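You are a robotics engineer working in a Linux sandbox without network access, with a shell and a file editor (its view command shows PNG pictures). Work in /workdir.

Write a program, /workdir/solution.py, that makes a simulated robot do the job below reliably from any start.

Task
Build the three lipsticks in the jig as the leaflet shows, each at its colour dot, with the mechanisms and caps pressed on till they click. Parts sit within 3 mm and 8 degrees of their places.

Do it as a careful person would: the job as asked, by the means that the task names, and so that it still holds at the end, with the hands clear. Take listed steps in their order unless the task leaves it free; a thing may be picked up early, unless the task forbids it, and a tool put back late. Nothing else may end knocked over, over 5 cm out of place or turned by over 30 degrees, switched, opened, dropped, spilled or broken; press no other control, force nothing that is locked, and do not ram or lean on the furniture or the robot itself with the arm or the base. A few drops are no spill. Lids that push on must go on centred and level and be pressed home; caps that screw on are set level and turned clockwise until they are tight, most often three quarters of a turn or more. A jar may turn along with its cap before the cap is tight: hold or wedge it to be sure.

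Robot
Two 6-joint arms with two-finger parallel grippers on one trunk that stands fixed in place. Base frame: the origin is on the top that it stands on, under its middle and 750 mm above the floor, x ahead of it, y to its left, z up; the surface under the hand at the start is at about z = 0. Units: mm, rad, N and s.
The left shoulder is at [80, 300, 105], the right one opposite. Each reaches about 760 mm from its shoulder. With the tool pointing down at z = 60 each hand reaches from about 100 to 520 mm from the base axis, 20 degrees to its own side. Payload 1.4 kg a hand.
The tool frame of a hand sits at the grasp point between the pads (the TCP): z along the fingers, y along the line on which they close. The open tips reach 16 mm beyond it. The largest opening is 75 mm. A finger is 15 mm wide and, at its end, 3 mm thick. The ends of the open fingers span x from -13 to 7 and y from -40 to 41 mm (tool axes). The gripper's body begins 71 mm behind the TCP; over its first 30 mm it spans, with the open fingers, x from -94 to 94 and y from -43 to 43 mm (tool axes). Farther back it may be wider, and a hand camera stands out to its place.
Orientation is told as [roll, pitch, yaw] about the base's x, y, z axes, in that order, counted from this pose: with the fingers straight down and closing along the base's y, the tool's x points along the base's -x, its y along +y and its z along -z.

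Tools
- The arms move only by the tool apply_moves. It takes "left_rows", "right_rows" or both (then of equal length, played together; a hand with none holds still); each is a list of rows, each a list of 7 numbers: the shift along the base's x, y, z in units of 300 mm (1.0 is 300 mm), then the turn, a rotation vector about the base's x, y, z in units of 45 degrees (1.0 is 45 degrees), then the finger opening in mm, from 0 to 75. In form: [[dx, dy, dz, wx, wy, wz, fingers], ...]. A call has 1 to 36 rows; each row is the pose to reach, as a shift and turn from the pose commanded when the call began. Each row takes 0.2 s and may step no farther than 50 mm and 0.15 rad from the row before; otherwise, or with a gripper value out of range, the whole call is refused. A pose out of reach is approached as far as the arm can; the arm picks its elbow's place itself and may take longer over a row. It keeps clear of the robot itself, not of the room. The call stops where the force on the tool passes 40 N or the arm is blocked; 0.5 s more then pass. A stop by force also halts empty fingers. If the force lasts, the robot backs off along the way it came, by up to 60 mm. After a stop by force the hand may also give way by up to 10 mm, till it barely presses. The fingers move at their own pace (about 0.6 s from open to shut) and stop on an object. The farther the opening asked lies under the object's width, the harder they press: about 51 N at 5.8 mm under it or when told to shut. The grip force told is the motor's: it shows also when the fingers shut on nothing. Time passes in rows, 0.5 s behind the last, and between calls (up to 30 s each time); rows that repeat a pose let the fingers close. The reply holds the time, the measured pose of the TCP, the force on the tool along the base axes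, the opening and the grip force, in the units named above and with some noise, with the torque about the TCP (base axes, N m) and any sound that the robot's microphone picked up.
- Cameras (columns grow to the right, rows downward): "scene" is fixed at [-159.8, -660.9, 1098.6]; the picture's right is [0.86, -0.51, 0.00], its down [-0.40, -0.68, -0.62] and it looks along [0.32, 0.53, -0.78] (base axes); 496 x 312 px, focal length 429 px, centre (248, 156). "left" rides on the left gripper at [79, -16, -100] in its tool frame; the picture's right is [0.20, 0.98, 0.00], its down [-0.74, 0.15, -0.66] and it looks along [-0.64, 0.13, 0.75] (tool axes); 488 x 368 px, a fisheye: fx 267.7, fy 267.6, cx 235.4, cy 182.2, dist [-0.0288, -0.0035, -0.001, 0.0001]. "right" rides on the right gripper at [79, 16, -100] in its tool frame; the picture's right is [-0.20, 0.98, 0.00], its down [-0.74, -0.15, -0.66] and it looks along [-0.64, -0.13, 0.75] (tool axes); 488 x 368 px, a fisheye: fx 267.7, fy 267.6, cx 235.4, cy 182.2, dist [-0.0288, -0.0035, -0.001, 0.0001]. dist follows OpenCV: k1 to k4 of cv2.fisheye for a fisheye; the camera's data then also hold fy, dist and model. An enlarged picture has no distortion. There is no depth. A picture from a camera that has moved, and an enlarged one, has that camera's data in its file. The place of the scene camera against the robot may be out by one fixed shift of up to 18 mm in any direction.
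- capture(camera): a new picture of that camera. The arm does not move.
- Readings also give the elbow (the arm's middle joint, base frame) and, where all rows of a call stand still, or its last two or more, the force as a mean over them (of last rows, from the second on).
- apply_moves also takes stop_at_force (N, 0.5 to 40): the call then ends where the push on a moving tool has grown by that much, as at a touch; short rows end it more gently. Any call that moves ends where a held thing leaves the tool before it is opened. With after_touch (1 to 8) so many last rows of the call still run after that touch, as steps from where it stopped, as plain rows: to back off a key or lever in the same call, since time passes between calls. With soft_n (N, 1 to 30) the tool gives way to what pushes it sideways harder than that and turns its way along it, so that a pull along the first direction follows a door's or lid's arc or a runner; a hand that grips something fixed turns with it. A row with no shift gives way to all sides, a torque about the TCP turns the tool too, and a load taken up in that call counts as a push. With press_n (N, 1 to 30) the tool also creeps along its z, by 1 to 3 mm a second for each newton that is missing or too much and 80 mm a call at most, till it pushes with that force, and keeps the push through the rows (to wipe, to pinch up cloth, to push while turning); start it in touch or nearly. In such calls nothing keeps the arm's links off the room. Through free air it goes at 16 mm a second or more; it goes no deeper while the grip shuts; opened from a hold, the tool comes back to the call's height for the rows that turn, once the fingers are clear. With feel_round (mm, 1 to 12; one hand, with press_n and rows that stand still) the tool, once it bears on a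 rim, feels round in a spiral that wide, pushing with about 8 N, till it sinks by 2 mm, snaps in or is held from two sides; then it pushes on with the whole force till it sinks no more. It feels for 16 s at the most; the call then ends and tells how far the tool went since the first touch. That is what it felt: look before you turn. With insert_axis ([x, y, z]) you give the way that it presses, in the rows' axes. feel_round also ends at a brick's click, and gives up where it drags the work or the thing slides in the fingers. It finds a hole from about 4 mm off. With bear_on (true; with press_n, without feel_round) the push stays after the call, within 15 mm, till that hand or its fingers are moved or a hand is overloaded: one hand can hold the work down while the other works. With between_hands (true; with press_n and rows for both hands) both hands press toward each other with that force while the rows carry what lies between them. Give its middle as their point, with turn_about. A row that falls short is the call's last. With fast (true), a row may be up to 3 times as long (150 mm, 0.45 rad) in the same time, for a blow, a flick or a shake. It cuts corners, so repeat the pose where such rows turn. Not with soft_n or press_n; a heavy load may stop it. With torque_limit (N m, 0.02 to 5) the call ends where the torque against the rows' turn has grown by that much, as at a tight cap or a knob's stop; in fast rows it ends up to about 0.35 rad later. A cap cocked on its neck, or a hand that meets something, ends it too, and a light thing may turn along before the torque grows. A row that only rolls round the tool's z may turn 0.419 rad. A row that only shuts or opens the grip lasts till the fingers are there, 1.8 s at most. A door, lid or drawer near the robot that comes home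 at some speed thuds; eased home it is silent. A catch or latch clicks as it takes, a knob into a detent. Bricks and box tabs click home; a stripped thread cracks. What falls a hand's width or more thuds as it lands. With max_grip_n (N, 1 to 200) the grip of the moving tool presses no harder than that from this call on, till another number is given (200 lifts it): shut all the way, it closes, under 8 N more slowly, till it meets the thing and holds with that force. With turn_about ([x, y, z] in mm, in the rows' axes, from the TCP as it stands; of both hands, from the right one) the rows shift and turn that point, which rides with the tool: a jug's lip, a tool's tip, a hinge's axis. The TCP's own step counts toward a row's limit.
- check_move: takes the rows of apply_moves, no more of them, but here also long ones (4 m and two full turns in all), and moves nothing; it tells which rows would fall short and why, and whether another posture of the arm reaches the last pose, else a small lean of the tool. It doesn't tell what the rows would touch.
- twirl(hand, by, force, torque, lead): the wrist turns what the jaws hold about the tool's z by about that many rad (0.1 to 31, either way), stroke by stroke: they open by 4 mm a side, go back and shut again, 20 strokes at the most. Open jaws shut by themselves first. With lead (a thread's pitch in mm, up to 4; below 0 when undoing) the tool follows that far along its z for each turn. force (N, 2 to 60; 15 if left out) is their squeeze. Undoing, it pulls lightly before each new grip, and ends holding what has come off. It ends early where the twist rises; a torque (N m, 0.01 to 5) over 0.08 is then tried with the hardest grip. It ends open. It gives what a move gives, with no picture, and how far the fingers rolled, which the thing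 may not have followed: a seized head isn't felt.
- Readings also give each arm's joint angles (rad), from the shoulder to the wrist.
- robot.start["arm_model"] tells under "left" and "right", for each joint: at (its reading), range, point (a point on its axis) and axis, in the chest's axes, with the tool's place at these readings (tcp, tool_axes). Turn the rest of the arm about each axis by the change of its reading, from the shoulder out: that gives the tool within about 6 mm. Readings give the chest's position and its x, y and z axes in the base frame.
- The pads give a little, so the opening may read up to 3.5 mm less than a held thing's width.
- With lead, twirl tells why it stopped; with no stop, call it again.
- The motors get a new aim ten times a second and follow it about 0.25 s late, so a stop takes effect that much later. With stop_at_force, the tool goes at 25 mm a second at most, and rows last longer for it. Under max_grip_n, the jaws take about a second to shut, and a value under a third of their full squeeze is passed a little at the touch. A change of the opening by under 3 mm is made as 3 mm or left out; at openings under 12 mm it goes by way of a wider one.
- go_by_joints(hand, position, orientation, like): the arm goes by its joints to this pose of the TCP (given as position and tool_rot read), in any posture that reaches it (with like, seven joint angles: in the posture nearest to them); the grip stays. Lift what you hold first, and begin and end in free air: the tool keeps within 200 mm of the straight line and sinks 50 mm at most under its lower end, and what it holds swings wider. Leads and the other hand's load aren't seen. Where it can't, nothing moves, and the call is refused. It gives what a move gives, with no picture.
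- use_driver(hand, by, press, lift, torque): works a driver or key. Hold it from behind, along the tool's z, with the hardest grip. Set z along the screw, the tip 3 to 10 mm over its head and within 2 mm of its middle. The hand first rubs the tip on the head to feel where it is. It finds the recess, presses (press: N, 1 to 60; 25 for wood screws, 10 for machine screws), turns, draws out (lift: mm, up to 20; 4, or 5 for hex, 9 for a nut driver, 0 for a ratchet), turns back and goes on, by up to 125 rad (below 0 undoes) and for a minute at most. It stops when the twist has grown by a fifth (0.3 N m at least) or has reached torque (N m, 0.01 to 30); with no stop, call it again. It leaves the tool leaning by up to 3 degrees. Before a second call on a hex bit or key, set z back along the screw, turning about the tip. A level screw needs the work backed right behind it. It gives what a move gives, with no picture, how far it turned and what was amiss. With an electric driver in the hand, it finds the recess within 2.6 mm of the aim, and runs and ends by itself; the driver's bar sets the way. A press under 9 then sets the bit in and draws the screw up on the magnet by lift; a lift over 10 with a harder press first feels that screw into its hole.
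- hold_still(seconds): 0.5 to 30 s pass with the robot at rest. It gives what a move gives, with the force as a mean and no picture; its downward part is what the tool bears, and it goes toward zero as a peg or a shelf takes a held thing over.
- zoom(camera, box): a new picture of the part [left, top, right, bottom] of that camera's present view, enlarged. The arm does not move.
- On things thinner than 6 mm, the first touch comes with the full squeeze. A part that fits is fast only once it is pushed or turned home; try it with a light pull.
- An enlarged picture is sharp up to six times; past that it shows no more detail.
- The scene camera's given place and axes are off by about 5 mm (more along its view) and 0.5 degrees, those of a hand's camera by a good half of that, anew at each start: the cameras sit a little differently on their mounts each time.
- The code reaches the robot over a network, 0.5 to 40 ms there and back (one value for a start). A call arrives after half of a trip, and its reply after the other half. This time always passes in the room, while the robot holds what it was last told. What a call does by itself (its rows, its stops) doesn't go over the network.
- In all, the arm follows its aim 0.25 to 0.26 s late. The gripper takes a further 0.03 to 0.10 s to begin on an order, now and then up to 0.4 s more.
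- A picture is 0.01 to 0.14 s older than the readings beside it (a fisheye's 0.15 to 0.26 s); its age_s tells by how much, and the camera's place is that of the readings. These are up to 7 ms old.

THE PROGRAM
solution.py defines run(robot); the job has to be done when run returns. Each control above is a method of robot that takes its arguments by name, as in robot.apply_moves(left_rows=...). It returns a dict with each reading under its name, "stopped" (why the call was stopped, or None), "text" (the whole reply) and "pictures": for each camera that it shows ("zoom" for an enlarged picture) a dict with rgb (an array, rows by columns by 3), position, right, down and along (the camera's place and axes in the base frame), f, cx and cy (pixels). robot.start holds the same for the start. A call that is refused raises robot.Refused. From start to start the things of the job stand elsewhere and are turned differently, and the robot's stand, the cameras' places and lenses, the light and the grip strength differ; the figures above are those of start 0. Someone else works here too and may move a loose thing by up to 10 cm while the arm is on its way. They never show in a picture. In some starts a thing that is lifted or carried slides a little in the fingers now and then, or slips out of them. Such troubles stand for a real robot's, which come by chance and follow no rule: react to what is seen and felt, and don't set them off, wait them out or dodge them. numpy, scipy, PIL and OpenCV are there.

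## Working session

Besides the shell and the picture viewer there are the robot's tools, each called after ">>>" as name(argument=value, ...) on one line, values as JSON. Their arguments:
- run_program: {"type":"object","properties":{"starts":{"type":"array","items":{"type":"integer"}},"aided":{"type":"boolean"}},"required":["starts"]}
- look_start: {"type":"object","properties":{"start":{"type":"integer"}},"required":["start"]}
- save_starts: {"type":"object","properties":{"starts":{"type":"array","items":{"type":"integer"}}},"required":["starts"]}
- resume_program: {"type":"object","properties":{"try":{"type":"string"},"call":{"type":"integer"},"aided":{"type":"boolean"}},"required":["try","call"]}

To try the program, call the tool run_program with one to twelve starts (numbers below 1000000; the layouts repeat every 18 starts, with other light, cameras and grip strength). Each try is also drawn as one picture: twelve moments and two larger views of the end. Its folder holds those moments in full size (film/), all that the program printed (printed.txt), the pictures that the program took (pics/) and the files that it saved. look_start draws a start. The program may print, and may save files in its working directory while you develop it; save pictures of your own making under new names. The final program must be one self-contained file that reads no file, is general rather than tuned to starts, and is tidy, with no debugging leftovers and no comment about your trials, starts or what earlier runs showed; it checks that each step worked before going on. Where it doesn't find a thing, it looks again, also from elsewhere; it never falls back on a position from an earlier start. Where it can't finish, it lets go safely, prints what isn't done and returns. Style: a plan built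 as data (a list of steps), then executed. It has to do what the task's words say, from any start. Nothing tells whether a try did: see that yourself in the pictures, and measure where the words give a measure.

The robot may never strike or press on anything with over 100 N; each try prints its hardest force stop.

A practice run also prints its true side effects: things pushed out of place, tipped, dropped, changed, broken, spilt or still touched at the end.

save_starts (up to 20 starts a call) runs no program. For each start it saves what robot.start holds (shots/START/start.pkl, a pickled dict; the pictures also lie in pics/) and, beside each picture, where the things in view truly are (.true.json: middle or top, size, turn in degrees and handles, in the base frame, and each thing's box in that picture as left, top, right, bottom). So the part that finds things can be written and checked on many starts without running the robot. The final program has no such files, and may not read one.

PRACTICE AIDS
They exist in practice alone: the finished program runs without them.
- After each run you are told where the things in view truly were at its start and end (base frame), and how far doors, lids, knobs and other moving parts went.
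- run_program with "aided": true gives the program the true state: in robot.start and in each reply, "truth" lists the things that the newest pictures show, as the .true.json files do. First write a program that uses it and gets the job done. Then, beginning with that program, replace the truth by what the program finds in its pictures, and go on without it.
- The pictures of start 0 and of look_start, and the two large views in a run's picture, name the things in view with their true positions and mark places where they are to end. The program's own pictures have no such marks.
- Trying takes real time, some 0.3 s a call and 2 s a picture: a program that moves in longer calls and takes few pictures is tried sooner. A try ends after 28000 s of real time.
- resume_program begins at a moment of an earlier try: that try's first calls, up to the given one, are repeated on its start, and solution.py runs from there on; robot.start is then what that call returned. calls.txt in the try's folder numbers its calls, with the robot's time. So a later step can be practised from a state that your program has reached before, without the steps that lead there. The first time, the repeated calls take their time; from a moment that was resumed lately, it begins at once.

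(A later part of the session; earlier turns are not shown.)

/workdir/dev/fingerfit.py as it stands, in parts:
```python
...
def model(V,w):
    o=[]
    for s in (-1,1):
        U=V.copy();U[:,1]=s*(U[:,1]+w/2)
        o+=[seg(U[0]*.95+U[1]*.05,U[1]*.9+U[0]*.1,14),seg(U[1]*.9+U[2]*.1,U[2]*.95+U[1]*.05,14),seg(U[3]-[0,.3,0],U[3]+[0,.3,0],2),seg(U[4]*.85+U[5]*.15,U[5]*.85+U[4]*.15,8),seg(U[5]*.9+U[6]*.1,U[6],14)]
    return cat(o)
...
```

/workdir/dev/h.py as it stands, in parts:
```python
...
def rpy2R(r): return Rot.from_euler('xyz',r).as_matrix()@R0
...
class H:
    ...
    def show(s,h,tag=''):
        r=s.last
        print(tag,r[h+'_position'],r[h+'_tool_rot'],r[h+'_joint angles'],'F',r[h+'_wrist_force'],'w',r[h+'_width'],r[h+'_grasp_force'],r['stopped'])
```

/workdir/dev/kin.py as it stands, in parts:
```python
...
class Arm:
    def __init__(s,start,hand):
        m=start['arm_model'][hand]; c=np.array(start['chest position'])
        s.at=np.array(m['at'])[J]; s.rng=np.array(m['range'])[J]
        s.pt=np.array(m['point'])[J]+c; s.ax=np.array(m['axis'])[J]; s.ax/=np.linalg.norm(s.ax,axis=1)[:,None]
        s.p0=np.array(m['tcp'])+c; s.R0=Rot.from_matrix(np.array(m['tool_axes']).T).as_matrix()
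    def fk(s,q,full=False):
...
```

```bash
cd /workdir
mkdir -p dev/src; cat > dev/src/10_geometry.py <<'EOF'
"""Builds three lipsticks in their jig with two soft arms and their hand cameras.

The arms first calibrate themselves on the jig. Each part is then found, measured, gripped,
measured again in the fingers and lined up with its seat in one picture before it goes in.
Lengths are in mm, angles in rad and forces in N.
"""
from collections import namedtuple
from dataclasses import dataclass, field
from itertools import product

import cv2
import numpy as np
from scipy.optimize import least_squares
from scipy.spatial.transform import Rotation

DEG = np.pi / 180
UP = np.array([0.0, 0.0, 1.0])


class Setback(Exception):
    """A step did not work out; the message tells what was seen or felt."""


# ---------------------------------------------------------------- geometry

def unit(v):
    return v / (np.linalg.norm(v, axis=-1, keepdims=True) + 1e-12)


def turn(rotation_vector):
    return Rotation.from_rotvec(np.array(rotation_vector, float)).as_matrix()


def rotation_vector(matrix):
    return Rotation.from_matrix(matrix).as_rotvec()


def wrap(angle):
    return (angle + np.pi) % (2 * np.pi) - np.pi


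def grid(*axes):
    """All combinations of the values on the axes, one to a row."""
    return np.stack(np.meshgrid(*axes, indexing='ij'), -1).reshape(-1, len(axes)).astype(float)


def span(reach, step):
    count = int(reach / step + 1e-6)
    return np.arange(-count, count + 1) * step


@dataclass
class Pose:
    """A rigid placement, or an array of them."""
    p: np.ndarray
    R: np.ndarray = field(default_factory=lambda: np.eye(3))

    def __post_init__(self):
        self.p = np.array(self.p, float)

    def __matmul__(self, other):
        return Pose(self.p + (self.R @ other.p[..., None])[..., 0], self.R @ other.R)

    def __getitem__(self, index):
        return Pose(self.p[index], self.R[index])

    def inverse(self):
        back = np.swapaxes(self.R, -1, -2)
        return Pose(-(back @ self.p[..., None])[..., 0], back)

    def outward(self, points):
        return np.asarray(points, float) @ self.R.T + self.p

    def inward(self, points):
        return (np.asarray(points, float) - self.p) @ self.R

    def shifted(self, shift):
        return Pose(self.p + shift, self.R)

    def nudged(self, change):
        """Shifted by change[:3] and turned about its own origin by change[3:]."""
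        return Pose(self.p + change[..., :3], turn(change[..., 3:]) @ self.R)

    def change_to(self, other):
        spin = rotation_vector(other.R @ np.swapaxes(self.R, -1, -2))
        return np.concatenate(np.broadcast_arrays(other.p - self.p, spin), -1)

    @property
    def axis(self):
        return self.R[..., 2]


def attitude(yaw, tilt):
    """Tool axes for fingers that point down and, by the tilt, toward the heading yaw."""
    yaw, tilt = np.broadcast_arrays(yaw, tilt)
    return (turn(np.multiply.outer(yaw, UP)) @ turn(np.multiply.outer(tilt, [0, -1, 0]))
            @ np.diag([-1.0, 1.0, -1.0]))


class Chain:
    """Kinematics of one arm."""
    JOINTS = [0, 1, 3, 4, 5, 6]

    def __init__(self, model, chest):
        self.home = np.array(model['at'])[self.JOINTS]
        self.limits = np.array(model['range'])[self.JOINTS]
        self.points = np.array(model['point'])[self.JOINTS] + chest
        self.axes = unit(np.array(model['axis'])[self.JOINTS])
        self.tool = Pose(np.add(model['tcp'], chest),
                         turn(rotation_vector(np.transpose(model['tool_axes']))))
        self.foot = self.points[0, :2]

    def links(self, q):
        """The tool's pose, and each joint's place and axis."""
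        link, points, axes = Pose(np.zeros(3)), [], []
        for j, (point, axis) in enumerate(zip(self.points, self.axes)):
            spin = turn(np.multiply.outer(q[..., j] - self.home[j], axis))
            link = link @ Pose(point - spin @ point, spin)
            points.append(link.p + link.R @ point)
            axes.append(link.R @ axis)
        return link @ self.tool, np.stack(points, -2), np.stack(axes, -2)

    def polar(self, point):
        x, y = np.moveaxis(np.asarray(point)[..., :2] - self.foot, -1, 0)
        return np.hypot(x, y), np.arctan2(y, x)

    def solve(self, goal):
        """Joint angles for the goal, and how far they stay from any limit (below 0: out of reach)."""
        bearing = self.polar(goal.p)[1]
        q = np.tile(self.home, np.shape(bearing) + (1,))
        q[..., 0] += (bearing - self.polar(self.tool.p)[1]) * self.axes[0, 2]
        scale = np.repeat([1.0, 200.0], 3)
        for _ in range(18):
            tool, points, axes = self.links(q)
            error = tool.change_to(goal) * scale
            if np.abs(error).max() < 0.01:
                break
            rates = np.concatenate([np.cross(axes, tool.p[..., None, :] - points), axes], -1) * scale
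            step = np.linalg.solve(rates @ np.swapaxes(rates, -1, -2) + 30 * np.eye(6),
                                   rates @ error[..., None])[..., 0]
            q = q + step / np.maximum(1, np.abs(step).max(-1, keepdims=True) / 0.4)
        margin = np.minimum(q - self.limits[:, 0], self.limits[:, 1] - q).min(-1)
        margin = np.minimum(margin, (q[..., 2] - 0.3) / 2)
        return q, np.where(np.abs(error).max(-1) < 0.5, margin, -1.0)


EOF
cat > dev/src/20_shapes.py <<'EOF'
# ---------------------------------------------------------------- shapes
# An outline is an array of points on edges: their places, then their tangents.

def circle(centre, radius, count):
    angle = 2 * np.pi * (np.arange(count) + 0.5) / count
    cos, sin, zero = np.cos(angle), np.sin(angle), np.zeros(count)
    return np.c_[np.add(centre, radius * np.c_[cos, sin, zero]), -sin, cos, zero]


def line(start, end, count):
    start, end = np.array(start, float), np.array(end, float)
    share = (np.arange(count)[:, None] + 0.5) / count
    return np.c_[start + share * (end - start), np.tile(unit(end - start), (count, 1))]


class Turned:
    """A round part: its section as (radius, height), the corners of the section that show as
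    rims, and the sides of it that show as silhouettes. The origin is in the middle of its foot."""

    def __init__(self, section, rims, sides):
        self.section, self.rims, self.sides = np.array(section, float), rims, sides
        self.radius, self.height = self.section.max(0)
        self.middle = UP * self.height / 2
        self.reach = np.hypot(self.radius, self.height / 2)
        solid = np.zeros((700, 140), np.uint8)
        cv2.fillPoly(solid, [np.round((self.section + [0, 5]) * 10).astype(np.int32)], 1)
        self.solid = cv2.erode(solid, np.ones((3, 3))).astype(bool)

    def contains(self, points):
        column = np.minimum(np.hypot(points[..., 0], points[..., 1]) * 10 + 0.5, 139)
        return self.solid[np.clip(points[..., 2] * 10 + 50.5, 0, 699).astype(int), column.astype(int)]

    def outline(self, eye):
        edges = [circle(UP * z, r, int(4 * r) + 12) for r, z in self.section[self.rims]]
        for k in self.sides:
            (r0, z0), (r1, z1) = self.section[k:k + 2]
            level = r0 + (r1 - r0) * (eye[2] - z0) / (z1 - z0)
            if abs(level) < np.hypot(*eye[:2]):
                for side in (-1, 1):
                    angle = np.arctan2(eye[1], eye[0]) + side * np.arccos(level / np.hypot(*eye[:2]))
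                    way = np.array([np.cos(angle), np.sin(angle), 0])
                    edges.append(line(way * r0 + UP * z0, way * r1 + UP * z1, int(abs(z1 - z0) / 1.5) + 1))
        return np.vstack(edges)


class Jig:
    """The jig's top, with its origin on the mouth of the middle hole and its dots toward -x."""
    TOP, DEPTH, MOUTH = 20.0, 12.0, 13.3
    HOLES = np.array([[0, 66.0, 0], [0, 0, 0], [0, -66.0, 0]])
    DOTS = HOLES - [25, 0, 0]
    CORNERS = np.array([[-36.0, -112, 0], [28, -112, 0], [28, 112, 0], [-36, 112, 0]])
    middle, reach = np.zeros(3), 120.0

    def contains(self, points):
        x, y, z = np.moveaxis(points, -1, 0)
        return (z < -0.3) & (np.hypot(x, (y + 33) % 66 - 33) > 12.7) & (abs(x + 4) < 32) & (abs(y) < 112)

    def outline(self, eye=None):
        sides = zip(self.CORNERS, np.roll(self.CORNERS, -1, 0))
        return np.vstack([circle(hole, self.MOUTH, 36) for hole in self.HOLES]
                         + [circle(dot, 6.5, 28) for dot in self.DOTS]
                         + [line(a, b, int(np.linalg.norm(b - a) / 3.5)) for a, b in sides])


class Fingers:
    """The two fingers at an opening, in the tool's frame."""
    BACK = np.array([[5.3, 19.2, -40], [5.0, 7.5, -11.4], [4.6, 3.0, 15.5]])
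    FLARE = np.array([[-6.4, 0, 16], [-18.6, 0.1, 2.5], [-47.9, 2.05, -30]])
    TIP = np.array([4.2, 1.5, 17.0])
    PINCH = np.array([-1.0, 0, 16.0])
    middle, reach = np.array([0, 0, -28.0]), 110.0

    def __init__(self, opening):
        self.opening = opening

    def contains(self, points):
        """True within the fingers or the gripper's body, with a margin."""
        x, y, z = np.moveaxis(points, -1, 0)
        out = abs(y) - self.opening / 2
        thick = np.interp(z, [-70, -11, 16], [34, 8.5, 4])
        finger = (z < 17.6) & (x < 6.5) & (x > 0.9 * z - 22) & (out > 0.04 * (16 - z) - 0.9) & (out < thick)
        return finger | ((z < -58) & (x < 12) & (abs(y) < 62))

    def outline(self, eye=None):
        edges = [line(self.TIP - [0, 0.3, 0], self.TIP + [0, 0.3, 0], 3)]
        for path in (self.BACK, self.FLARE):
            edges += [line(a, b, 20)[2:-2] for a, b in zip(path, path[1:])]
        one = np.vstack(edges) + [0, self.opening / 2, 0, 0, 0, 0]
        return np.vstack([one, one * [1, -1, 1, 1, -1, 1]])


SHAPES = {
    'base': Turned([(0, 0), (11.3, 0), (12, 0.6), (12, 30), (10.8, 30), (10, 29.2), (10, 2), (0, 2)],
                   rims=[2, 3, 4, 5], sides=[2]),
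    'weight': Turned([(0, 0), (8.3, 0), (9, 0.6), (9, 10.4), (8, 11.4), (0, 11.4)],
                     rims=[2, 3, 4], sides=[2]),
    'mechanism': Turned([(0, 0), (8.5, 0), (9.7, 1.35), (9.7, 13.95), (12, 13.95), (12, 15.95), (9.7, 15.95),
                         (9.7, 30.45), (8.4, 32), (8.4, 54), (7.35, 54), (6.55, 53.1), (6.55, 22), (0, 22)],
                        rims=[2, 4, 5, 7, 8, 9, 10, 11], sides=[2]),
    'bullet': Turned([(0, 0), (5.4, 0), (6.15, 0.7), (6.15, 11), (5.8, 11), (5.8, 32), (3.7, 37), (0, 39)],
                     rims=[2, 4, 6], sides=[2, 4, 5]),
    'collar': Turned([(10.8, 0), (12, 0), (12, 9), (10.8, 9), (10.1, 8.2), (10.1, 0.6)],
                     rims=[1, 2, 3, 4, 5], sides=[1]),
    'cap': Turned([(10, 0), (12, 0), (12, 38.5), (10.5, 40), (0, 40), (0, 38), (10, 38)],
                  rims=[1, 2, 3], sides=[1]),
}
JIG = Jig()
Body = namedtuple('Body', 'shape pose')


def blocked(points, eye, body):
    """Which of the points the body hides from the eye."""
    points, eye = body.pose.inward(points), body.pose.inward(eye)
    way = unit(eye - points)
    nearest = ((body.shape.middle - points) * way).sum(-1)
    hidden = np.linalg.norm(points + way * nearest[:, None] - body.shape.middle, axis=-1) < body.shape.reach
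    start = np.maximum(nearest[hidden] - body.shape.reach, 0.5)
    steps = start[:, None] + np.linspace(0, 2 * body.shape.reach, 130)
    rays = points[hidden, None] + way[hidden, None] * steps[..., None]
    hidden[hidden] = body.shape.contains(rays).any(-1)
    return hidden


EOF
cat > dev/src/30_vision.py <<'EOF'
# ---------------------------------------------------------------- pictures

Fit = namedtuple('Fit', 'pose support count covariance')


def spread(shift, spin, axes=np.eye(3)):
    """Covariance of a pose from standard deviations along and about the given axes."""
    frame = np.kron(np.eye(2), axes)
    return frame @ np.diag(np.r_[np.broadcast_to(shift, 3), np.broadcast_to(spin, 3)] ** 2) @ frame.T


def sample(image, pixels, method=cv2.INTER_LINEAR):
    """The image's values at (column, row) places of any array shape."""
    flat = np.clip(pixels.reshape(-1, 2) - 0.5, -9, 9999).astype(np.float32)
    padded = np.pad(flat, ((0, -len(flat) % 512), (0, 0))).reshape(-1, 512, 2)
    values = cv2.remap(image, padded, None, method).reshape(padded.shape[0] * 512, -1)
    return values[:len(flat)].reshape(pixels.shape[:-1] + (-1,))


def edge_field(image):
    """Edge direction at each pixel as (cos, sin) of the doubled angle of its normal. The length is
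    near 1 on the crest of a clear edge. Also returns the gradient that counts as mere grain."""
    gx, gy = (cv2.Sobel(image, -1, *order) / 8 for order in ((1, 0), (0, 1)))
    xx, yy, xy = (gx * gx).sum(-1), (gy * gy).sum(-1), (gx * gy).sum(-1)
    grain = float(max(0.004, 2.5 * np.sqrt(np.percentile((xx + yy)[xx + yy > 0], 35))))
    crest = cv2.dilate(xx + yy, np.ones((5, 5))) + grain ** 2
    return np.dstack([(xx - yy) / crest, 2 * xy / crest]), grain


def doubled(normals):
    return np.stack([normals[..., 0] ** 2 - normals[..., 1] ** 2, 2 * normals[..., 0] * normals[..., 1]], -1)


class Picture:
    """An undistorted picture, the pose of its camera and the bodies that stand before all else."""

    def __init__(self, data, camera, screens=()):
        self.camera, self.screens = camera, list(screens)
        self.f, self.centre = data['f'], np.array([data['cx'], data['cy']])
        self.image = cv2.GaussianBlur(data['rgb'].astype(np.float32) / 255, (0, 0), 0.9)
        self.size = np.array(self.image.shape[1::-1])
        self.field, self.grain = edge_field(self.image)

    def project(self, points):
        local = self.camera.inward(points)
        return self.centre + self.f * local[..., :2] / np.maximum(local[..., 2:], 1.0)

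    def scale(self, point):
        """Pixels to a millimetre at the point."""
        return self.f / max(self.camera.inward(point)[2], 1.0)

    def ground(self, pixels, height):
        """Where the rays of the pixels meet a level plane."""
        rays = np.insert((np.asarray(pixels, float) - self.centre) / self.f, 2, 1.0, -1) @ self.camera.R.T
        return self.camera.p + rays * (self.camera.p[2] - height) / np.maximum(-rays[..., 2:], 0.35)

    def shows(self, points, others=()):
        pixels = self.project(points)
        seen = ((pixels > 4) & (pixels < self.size - 4)).all(-1)
        for body in [*self.screens, *others]:
            seen[seen] = ~blocked(points[seen], self.camera.p, body)
        return seen

    def outline(self, bodies, others=()):
        """The edges of the bodies that this picture should show."""
        edges = []
        for shape, pose in bodies:
            own = shape.outline(pose.inward(self.camera.p))
            edges.append(np.c_[pose.outward(own[:, :3]), own[:, 3:] @ pose.R.T])
        edges = np.vstack(edges)
        solid = [body for body in bodies if isinstance(body.shape, Turned)]
        return edges[self.shows(edges[:, :3], [*solid, *others])]

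    def linearise(self, edges, origin):
        """Pixels and normals of the edges, and how the pixels follow a change of pose about origin."""
        points = edges[:, :3]
        pixels = self.project(points)
        rates = np.stack([(self.project(points + 0.01 * way) - pixels) / 0.01 for way in np.eye(3)], -2)
        along = unit(np.einsum('ni,nij->nj', edges[:, 3:], rates))
        swing = np.cross(np.eye(3), (points - origin)[:, None])
        return pixels, along[:, ::-1] * [1, -1], np.concatenate([rates, swing @ rates], 1)

    def probe(self, pixels, normals, reach):
        """Distance along each normal to the likeliest edge, and how clear that edge is (0 to 1)."""
        steps = span(reach + 1, 0.5)
        places = pixels[:, None] + normals[:, None] * steps[:, None]
        values = sample(self.image, places, cv2.INTER_CUBIC)
        slope, steps = np.linalg.norm(values[:, 2:] - values[:, :-2], axis=-1), steps[1:-1]
        left, mid, right = slope[:, :-2], slope[:, 1:-1], slope[:, 2:]
        agree = unit(sample(self.field, places[:, 2:-2])) @ doubled(normals)[..., None]
        clear = (mid >= left) * (mid >= right) * np.clip(2 * agree[..., 0] - 0.8, 0, 1)
        clear = clear * mid ** 2 / (mid ** 2 + self.grain ** 2)
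        best = np.argmax(clear * mid ** 0.3 * np.exp(-(steps[1:-1] / reach) ** 2), 1)
        left, mid, right, clear = (a[np.arange(len(pixels)), best] for a in (left, mid, right, clear))
        return steps[best + 1] + 0.25 * (left - right) / np.minimum(left - 2 * mid + right, -1e-9), clear

    def search(self, edges, pose, changes, blur):
        """Of the poses that the changes give, the one that lays the edges best on the picture."""
        pixels, normals, rates = self.linearise(edges[::max(1, len(edges) // 130)], pose.p)
        smooth, wanted = cv2.GaussianBlur(self.field, (0, 0), blur), doubled(normals).astype(np.float32)
        scores = [np.einsum('cnk,nk->c', sample(smooth, pixels + np.tensordot(part, rates, (1, 1))), wanted)
                  for part in np.array_split(changes, len(changes) // 4000 + 1)]
        return pose.nudged(changes[np.argmax(np.concatenate(scores))])

    def fit(self, bodies, prior, others=(), changes=None, blur=2.0, reaches=(4, 3, 2, 1.5)):
        """Moves the bodies as one onto the picture's edges. The pose is that of the first body, and
        prior is its covariance; the changes are searched first. Support is the share of edges met."""
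        expected = pose = bodies[0].pose
        riders = [Body(shape, expected.inverse() @ own) for shape, own in bodies]
        stiffness = np.linalg.inv(prior)

        def edges_at(where):
            return self.outline([Body(shape, where @ own) for shape, own in riders], others)

        edges = edges_at(pose)
        if changes is not None and len(edges) >= 12:
            pose = self.search(edges, pose, changes, blur)
            edges = edges_at(pose)
        if len(edges) < 12:
            return Fit(expected, 0.0, len(edges), prior)
        own = np.c_[pose.inward(edges[:, :3]), edges[:, 3:] @ pose.R]
        worth = min(1.0, 60 / len(edges)) / 0.4 ** 2
        for reach in reaches:
            pixels, normals, rates = self.linearise(np.c_[pose.outward(own[:, :3]), own[:, 3:] @ pose.R.T], pose.p)
            offset, clear = self.probe(pixels, normals, reach)
            rates = (rates @ normals[..., None])[..., 0]
            change, pull = np.zeros(6), stiffness @ pose.change_to(expected)
            for _ in range(4):
                miss = offset - rates @ change
                weight = worth * clear / (1 + (miss / (0.35 * reach)) ** 2)
                information = stiffness + rates.T @ (rates * weight[:, None])
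                change = np.linalg.solve(information, pull + rates.T @ (weight * offset))
            pose = pose.nudged(change)
        support = float(np.mean(clear * np.exp(-(miss / 1.2) ** 2)))
        return Fit(pose, support, len(edges), np.linalg.inv(information))

    def from_above(self, height, step):
        """The edge field of a level plane as seen from above, and the place of each of its cells."""
        corners = self.ground(grid([0, self.size[0]], [0, self.size[1]]), height)
        low = np.maximum(corners.min(0)[:2], [-50, -750])
        high = np.maximum(np.minimum(corners.max(0)[:2], [620, 750]), low + 10 * step)
        x, y = np.meshgrid(np.arange(low[0], high[0], step), np.arange(low[1], high[1], step))
        places = np.dstack([x, y, np.full_like(x, height)])
        pixels = self.project(places)
        inside = ((pixels > 2) & (pixels < self.size - 2)).all(-1)
        top = sample(self.image, np.clip(pixels, 1, self.size - 1))
        return edge_field(top)[0] * inside[..., None].astype(np.float32), places


def match(top_field, edges, step):
    """How well flat edges, given about their origin, meet the field at each of its cells."""
    cells = np.round(edges[:, :2] / step).astype(int)
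    half = np.abs(cells).max(0)
    kernel = np.zeros((2 * half[1] + 1, 2 * half[0] + 1, 2), np.float32)
    np.add.at(kernel, (cells[:, 1] + half[1], cells[:, 0] + half[0]), -doubled(edges[:, 3:5]) / len(edges))
    return sum(cv2.filter2D(top_field[..., k], -1, kernel[..., k], borderType=cv2.BORDER_CONSTANT) for k in (0, 1))


def peaks(scores, count, apart):
    """Indices of the highest local maxima."""
    rows, columns = np.nonzero(scores >= cv2.dilate(scores, np.ones((apart, apart))))
    order = np.argsort(-scores[rows, columns])[:count]
    return list(zip(rows[order], columns[order]))


def find_jig(picture):
    """Searches a whole picture, whose camera may be some degrees off, for the jig."""
    step, guesses = 2.0, []
    top_field, places = picture.from_above(JIG.TOP, step)
    top_field = cv2.GaussianBlur(top_field, (0, 0), 1.2)
    for yaw, size in grid(span(24, 4) * DEG, 1 + span(0.12, 0.04)):
        spin = turn(UP * yaw)
        scores = match(top_field, np.c_[JIG.outline()[:, :3] @ spin.T * size, JIG.outline()[:, 3:] @ spin.T], step)
        for cell in peaks(scores, 2, 15):
            place = picture.camera.p + (places[cell] - picture.camera.p) / size
            guesses.append((scores[cell], Pose(place, spin)))
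    guesses.sort(key=lambda guess: -guess[0])
    fits = [picture.fit([Body(JIG, pose)], spread(20.0, 5 * DEG), reaches=(8, 6, 5, 4, 3, 2, 1.5))
            for _, pose in guesses[:8]]
    return max(fits, key=lambda fit: fit.support * min(1, fit.count / 250))


EOF
cat > /tmp/t.py <<'EOF'
import sys,glob,pickle,time
src=''.join(open(f).read() for f in sorted(glob.glob('/workdir/dev/src/[123]*.py')));exec(src)
np.set_printoptions(suppress=True,linewidth=160,precision=1)
from PIL import Image
sys.path.insert(0,'/workdir/dev');from h import rpy2R
L=pickle.load(open('runs/007_start25/log.pkl','rb'))
for e in L:
    if e['box'] is None or e['cam']=='scene': continue
    d=e['pic'];h=e['cam'];cam=Pose(d['position'],Rotation.from_matrix(np.array([d['right'],d['down'],d['along']]).T).as_matrix())
    tool=Pose(e['read'][h+'_position'],rpy2R(e['read'][h+'_tool_rot']))
    t=time.time();P=Picture(d,cam,[Body(Fingers(75),tool)]);f=find_jig(P)
    print(e['tag'],h[0],round(f.support,2),f.count,f.pose.p,rotation_vector(f.pose.R)/DEG,np.sqrt(np.diag(f.covariance))*[10,10,10,573,573,573],round(P.grain,4),round(time.time()-t,2))
EOF
python3 /tmp/t.py | cut -c1-130 | awk 'NR%2==1'
```

```text
jig l 0.82 328 [281.1  39.1  18.8] [0.1 1.2 1.8] [2.4 0.8 1.9 1.2 1.1 1.5] 0.0093 0.71
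jig l 0.93 267 [279.   36.6  17.5] [0.1 2.8 1.7] [0.7 1.5 2.  0.9 1.7 0.5] 0.01 0.73
jig l 0.95 324 [278.9  38.1  19.2] [0.6 2.6 2. ] [1.  0.9 2.3 1.3 2.  0.6] 0.0098 0.68
jig l 0.84 355 [281.2  40.1  16.1] [0.3 1.8 1.7] [2.2 1.3 2.4 1.2 1.5 1.1] 0.0101 0.92
jig l 0.94 313 [279.2  37.7  20.8] [0.6 2.2 2. ] [0.6 0.5 1.2 1.  1.4 0.5] 0.0101 0.53
jig l 0.92 356 [279.4  39.6  19.5] [0.6 2.8 1.9] [0.5 0.6 1.7 1.2 3.  0.4] 0.0096 0.65
tray l 0.34 292 [262.5 242.    1.8] [-1.4  2.2 10.5] [0.9 0.7 2.1 2.1 5.  0.9] 0.012 0.57
tray l 0.33 327 [268.8 265.    1.1] [ 0.   4.8 10.8] [2.3 1.3 3.2 2.9 3.4 2.2] 0.012 0.81
tray l 0.36 316 [381.6 290.4  15. ] [-0.1 -2.  10.2] [2.5 1.5 3.6 3.  3.8 1.9] 0.0076 0.62
jig r 0.8 352 [280.5  32.4  21.8] [-0.3 -0.3  1.1] [2.  1.8 2.3 1.3 1.5 1.1] 0.008 0.85
jig r 0.84 320 [279.5  34.6  21. ] [0.6 0.4 1.6] [0.4 0.9 2.  1.2 3.1 0.4] 0.0082 0.66
jig r 0.89 327 [279.6  30.9  20.6] [0.3 0.9 1.4] [0.6 0.6 1.7 1.2 2.2 0.5] 0.008 0.56
jig r 0.89 319 [278.5  31.1  21.2] [-0.2  0.4  1.6] [0.7 0.6 1.2 1.1 1.4 0.6] 0.0078 0.6
jig r 0.87 305 [280.1  32.6  21.6] [-0.   0.1  1.5] [0.8 0.5 1.3 1.  1.2 0.6] 0.0082 0.6
jig r 0.78 329 [280.4  33.5  20.6] [ 0.6 -0.5  1.2] [0.4 1.4 1.3 0.8 2.3 0.4] 0.0084 0.55
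tray r 0.22 247 [ 247.4 -204.8   42.9] [-0.6  0.7  3.3] [0.9 1.7 3.9 3.2 4.6 0.7] 0.0093 0.53
tray r 0.32 284 [ 457.9 -500.8  -26.3] [-4.3  4.7 20.4] [29.7 34.5 24.2  3.5  6.6  2.2] 0.0096 0.79
tray r 0.23 280 [ 248.7 -237.8   23.6] [-1.7 -0.8  2.8] [1.  1.4 2.9 1.9 4.8 1. ] 0.0092 0.57
```

```bash
cd /workdir && ls dev dev/src runs && cat dev/src/10_geometry.py
```

```text
dev:
__pycache__
cal0.py
cam.py
fingerfit.py
fit0.py
h.py
jigfit0.py
kin.py
metro.py
src
t7.py

dev/src:
10_geometry.py
20_shapes.py
30_vision.py

runs:
002_start0
003_start3
004_start1
005_start0
006_start0
007_start25
007_start7
008_start25
009_start25
010_start25
"""Builds three lipsticks in their jig with two soft arms and their hand cameras.

The arms first calibrate themselves on the jig. Each part is then found, measured, gripped,
measured again in the fingers and lined up with its seat in one picture before it goes in.
Lengths are in mm, angles in rad and forces in N.
"""
from collections import namedtuple
from dataclasses import dataclass, field
from itertools import product

import cv2
import numpy as np
from scipy.optimize import least_squares
from scipy.spatial.transform import Rotation

DEG = np.pi / 180
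UP = np.array([0.0, 0.0, 1.0])


class Setback(Exception):
    """A step did not work out; the message tells what was seen or felt."""


# ---------------------------------------------------------------- geometry

def unit(v):
    return v / (np.linalg.norm(v, axis=-1, keepdims=True) + 1e-12)


def turn(rotation_vector):
    return Rotation.from_rotvec(np.array(rotation_vector, float)).as_matrix()


def rotation_vector(matrix):
    return Rotation.from_matrix(matrix).as_rotvec()


def wrap(angle):
    return (angle + np.pi) % (2 * np.pi) - np.pi


def grid(*axes):
    """All combinations of the values on the axes, one to a row."""
    return np.stack(np.meshgrid(*axes, indexing='ij'), -1).reshape(-1, len(axes)).astype(float)


def span(reach, step):
    count = int(reach / step + 1e-6)
    return np.arange(-count, count + 1) * step


@dataclass
class Pose:
    """A rigid placement, or an array of them."""
    p: np.ndarray
    R: np.ndarray = field(default_factory=lambda: np.eye(3))

    def __post_init__(self):
        self.p = np.array(self.p, float)

    def __matmul__(self, other):
        return Pose(self.p + (self.R @ other.p[..., None])[..., 0], self.R @ other.R)

    def __getitem__(self, index):
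        return Pose(self.p[index], self.R[index])

    def inverse(self):
        back = np.swapaxes(self.R, -1, -2)
        return Pose(-(back @ self.p[..., None])[..., 0], back)

    def outward(self, points):
        return np.asarray(points, float) @ self.R.T + self.p

    def inward(self, points):
        return (np.asarray(points, float) - self.p) @ self.R

    def shifted(self, shift):
        return Pose(self.p + shift, self.R)

    def nudged(self, change):
        """Shifted by change[:3] and turned about its own origin by change[3:]."""
        return Pose(self.p + change[..., :3], turn(change[..., 3:]) @ self.R)

    def change_to(self, other):
        spin = rotation_vector(other.R @ np.swapaxes(self.R, -1, -2))
        return np.concatenate(np.broadcast_arrays(other.p - self.p, spin), -1)

    @property
    def axis(self):
        return self.R[..., 2]


def attitude(yaw, tilt):
    """Tool axes for fingers that point down and, by the tilt, toward the heading yaw."""
    yaw, tilt = np.broadcast_arrays(yaw, tilt)
    return (turn(np.multiply.outer(yaw, UP)) @ turn(np.multiply.outer(tilt, [0, -1, 0]))
            @ np.diag([-1.0, 1.0, -1.0]))


class Chain:
    """Kinematics of one arm."""
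    JOINTS = [0, 1, 3, 4, 5, 6]

    def __init__(self, model, chest):
        self.home = np.array(model['at'])[self.JOINTS]
        self.limits = np.array(model['range'])[self.JOINTS]
        self.points = np.array(model['point'])[self.JOINTS] + chest
        self.axes = unit(np.array(model['axis'])[self.JOINTS])
        self.tool = Pose(np.add(model['tcp'], chest),
                         turn(rotation_vector(np.transpose(model['tool_axes']))))
        self.foot = self.points[0, :2]

    def links(self, q):
        """The tool's pose, and each joint's place and axis."""
        link, points, axes = Pose(np.zeros(3)), [], []
        for j, (point, axis) in enumerate(zip(self.points, self.axes)):
            spin = turn(np.multiply.outer(q[..., j] - self.home[j], axis))
            link = link @ Pose(point - spin @ point, spin)
            points.append(link.p + link.R @ point)
            axes.append(link.R @ axis)
        return link @ self.tool, np.stack(points, -2), np.stack(axes, -2)

    def polar(self, point):
        x, y = np.moveaxis(np.asarray(point)[..., :2] - self.foot, -1, 0)
        return np.hypot(x, y), np.arctan2(y, x)

    def solve(self, goal):
        """Joint angles for the goal, and how far they stay from any limit (below 0: out of reach)."""
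        bearing = self.polar(goal.p)[1]
        q = np.tile(self.home, np.shape(bearing) + (1,))
        q[..., 0] += (bearing - self.polar(self.tool.p)[1]) * self.axes[0, 2]
        scale = np.repeat([1.0, 200.0], 3)
        for _ in range(18):
            tool, points, axes = self.links(q)
            error = tool.change_to(goal) * scale
            if np.abs(error).max() < 0.01:
                break
            rates = np.concatenate([np.cross(axes, tool.p[..., None, :] - points), axes], -1) * scale
            step = np.linalg.solve(rates @ np.swapaxes(rates, -1, -2) + 30 * np.eye(6),
                                   rates @ error[..., None])[..., 0]
            q = q + step / np.maximum(1, np.abs(step).max(-1, keepdims=True) / 0.4)
        margin = np.minimum(q - self.limits[:, 0], self.limits[:, 1] - q).min(-1)
        margin = np.minimum(margin, (q[..., 2] - 0.3) / 2)
        return q, np.where(np.abs(error).max(-1) < 0.5, margin, -1.0)
```

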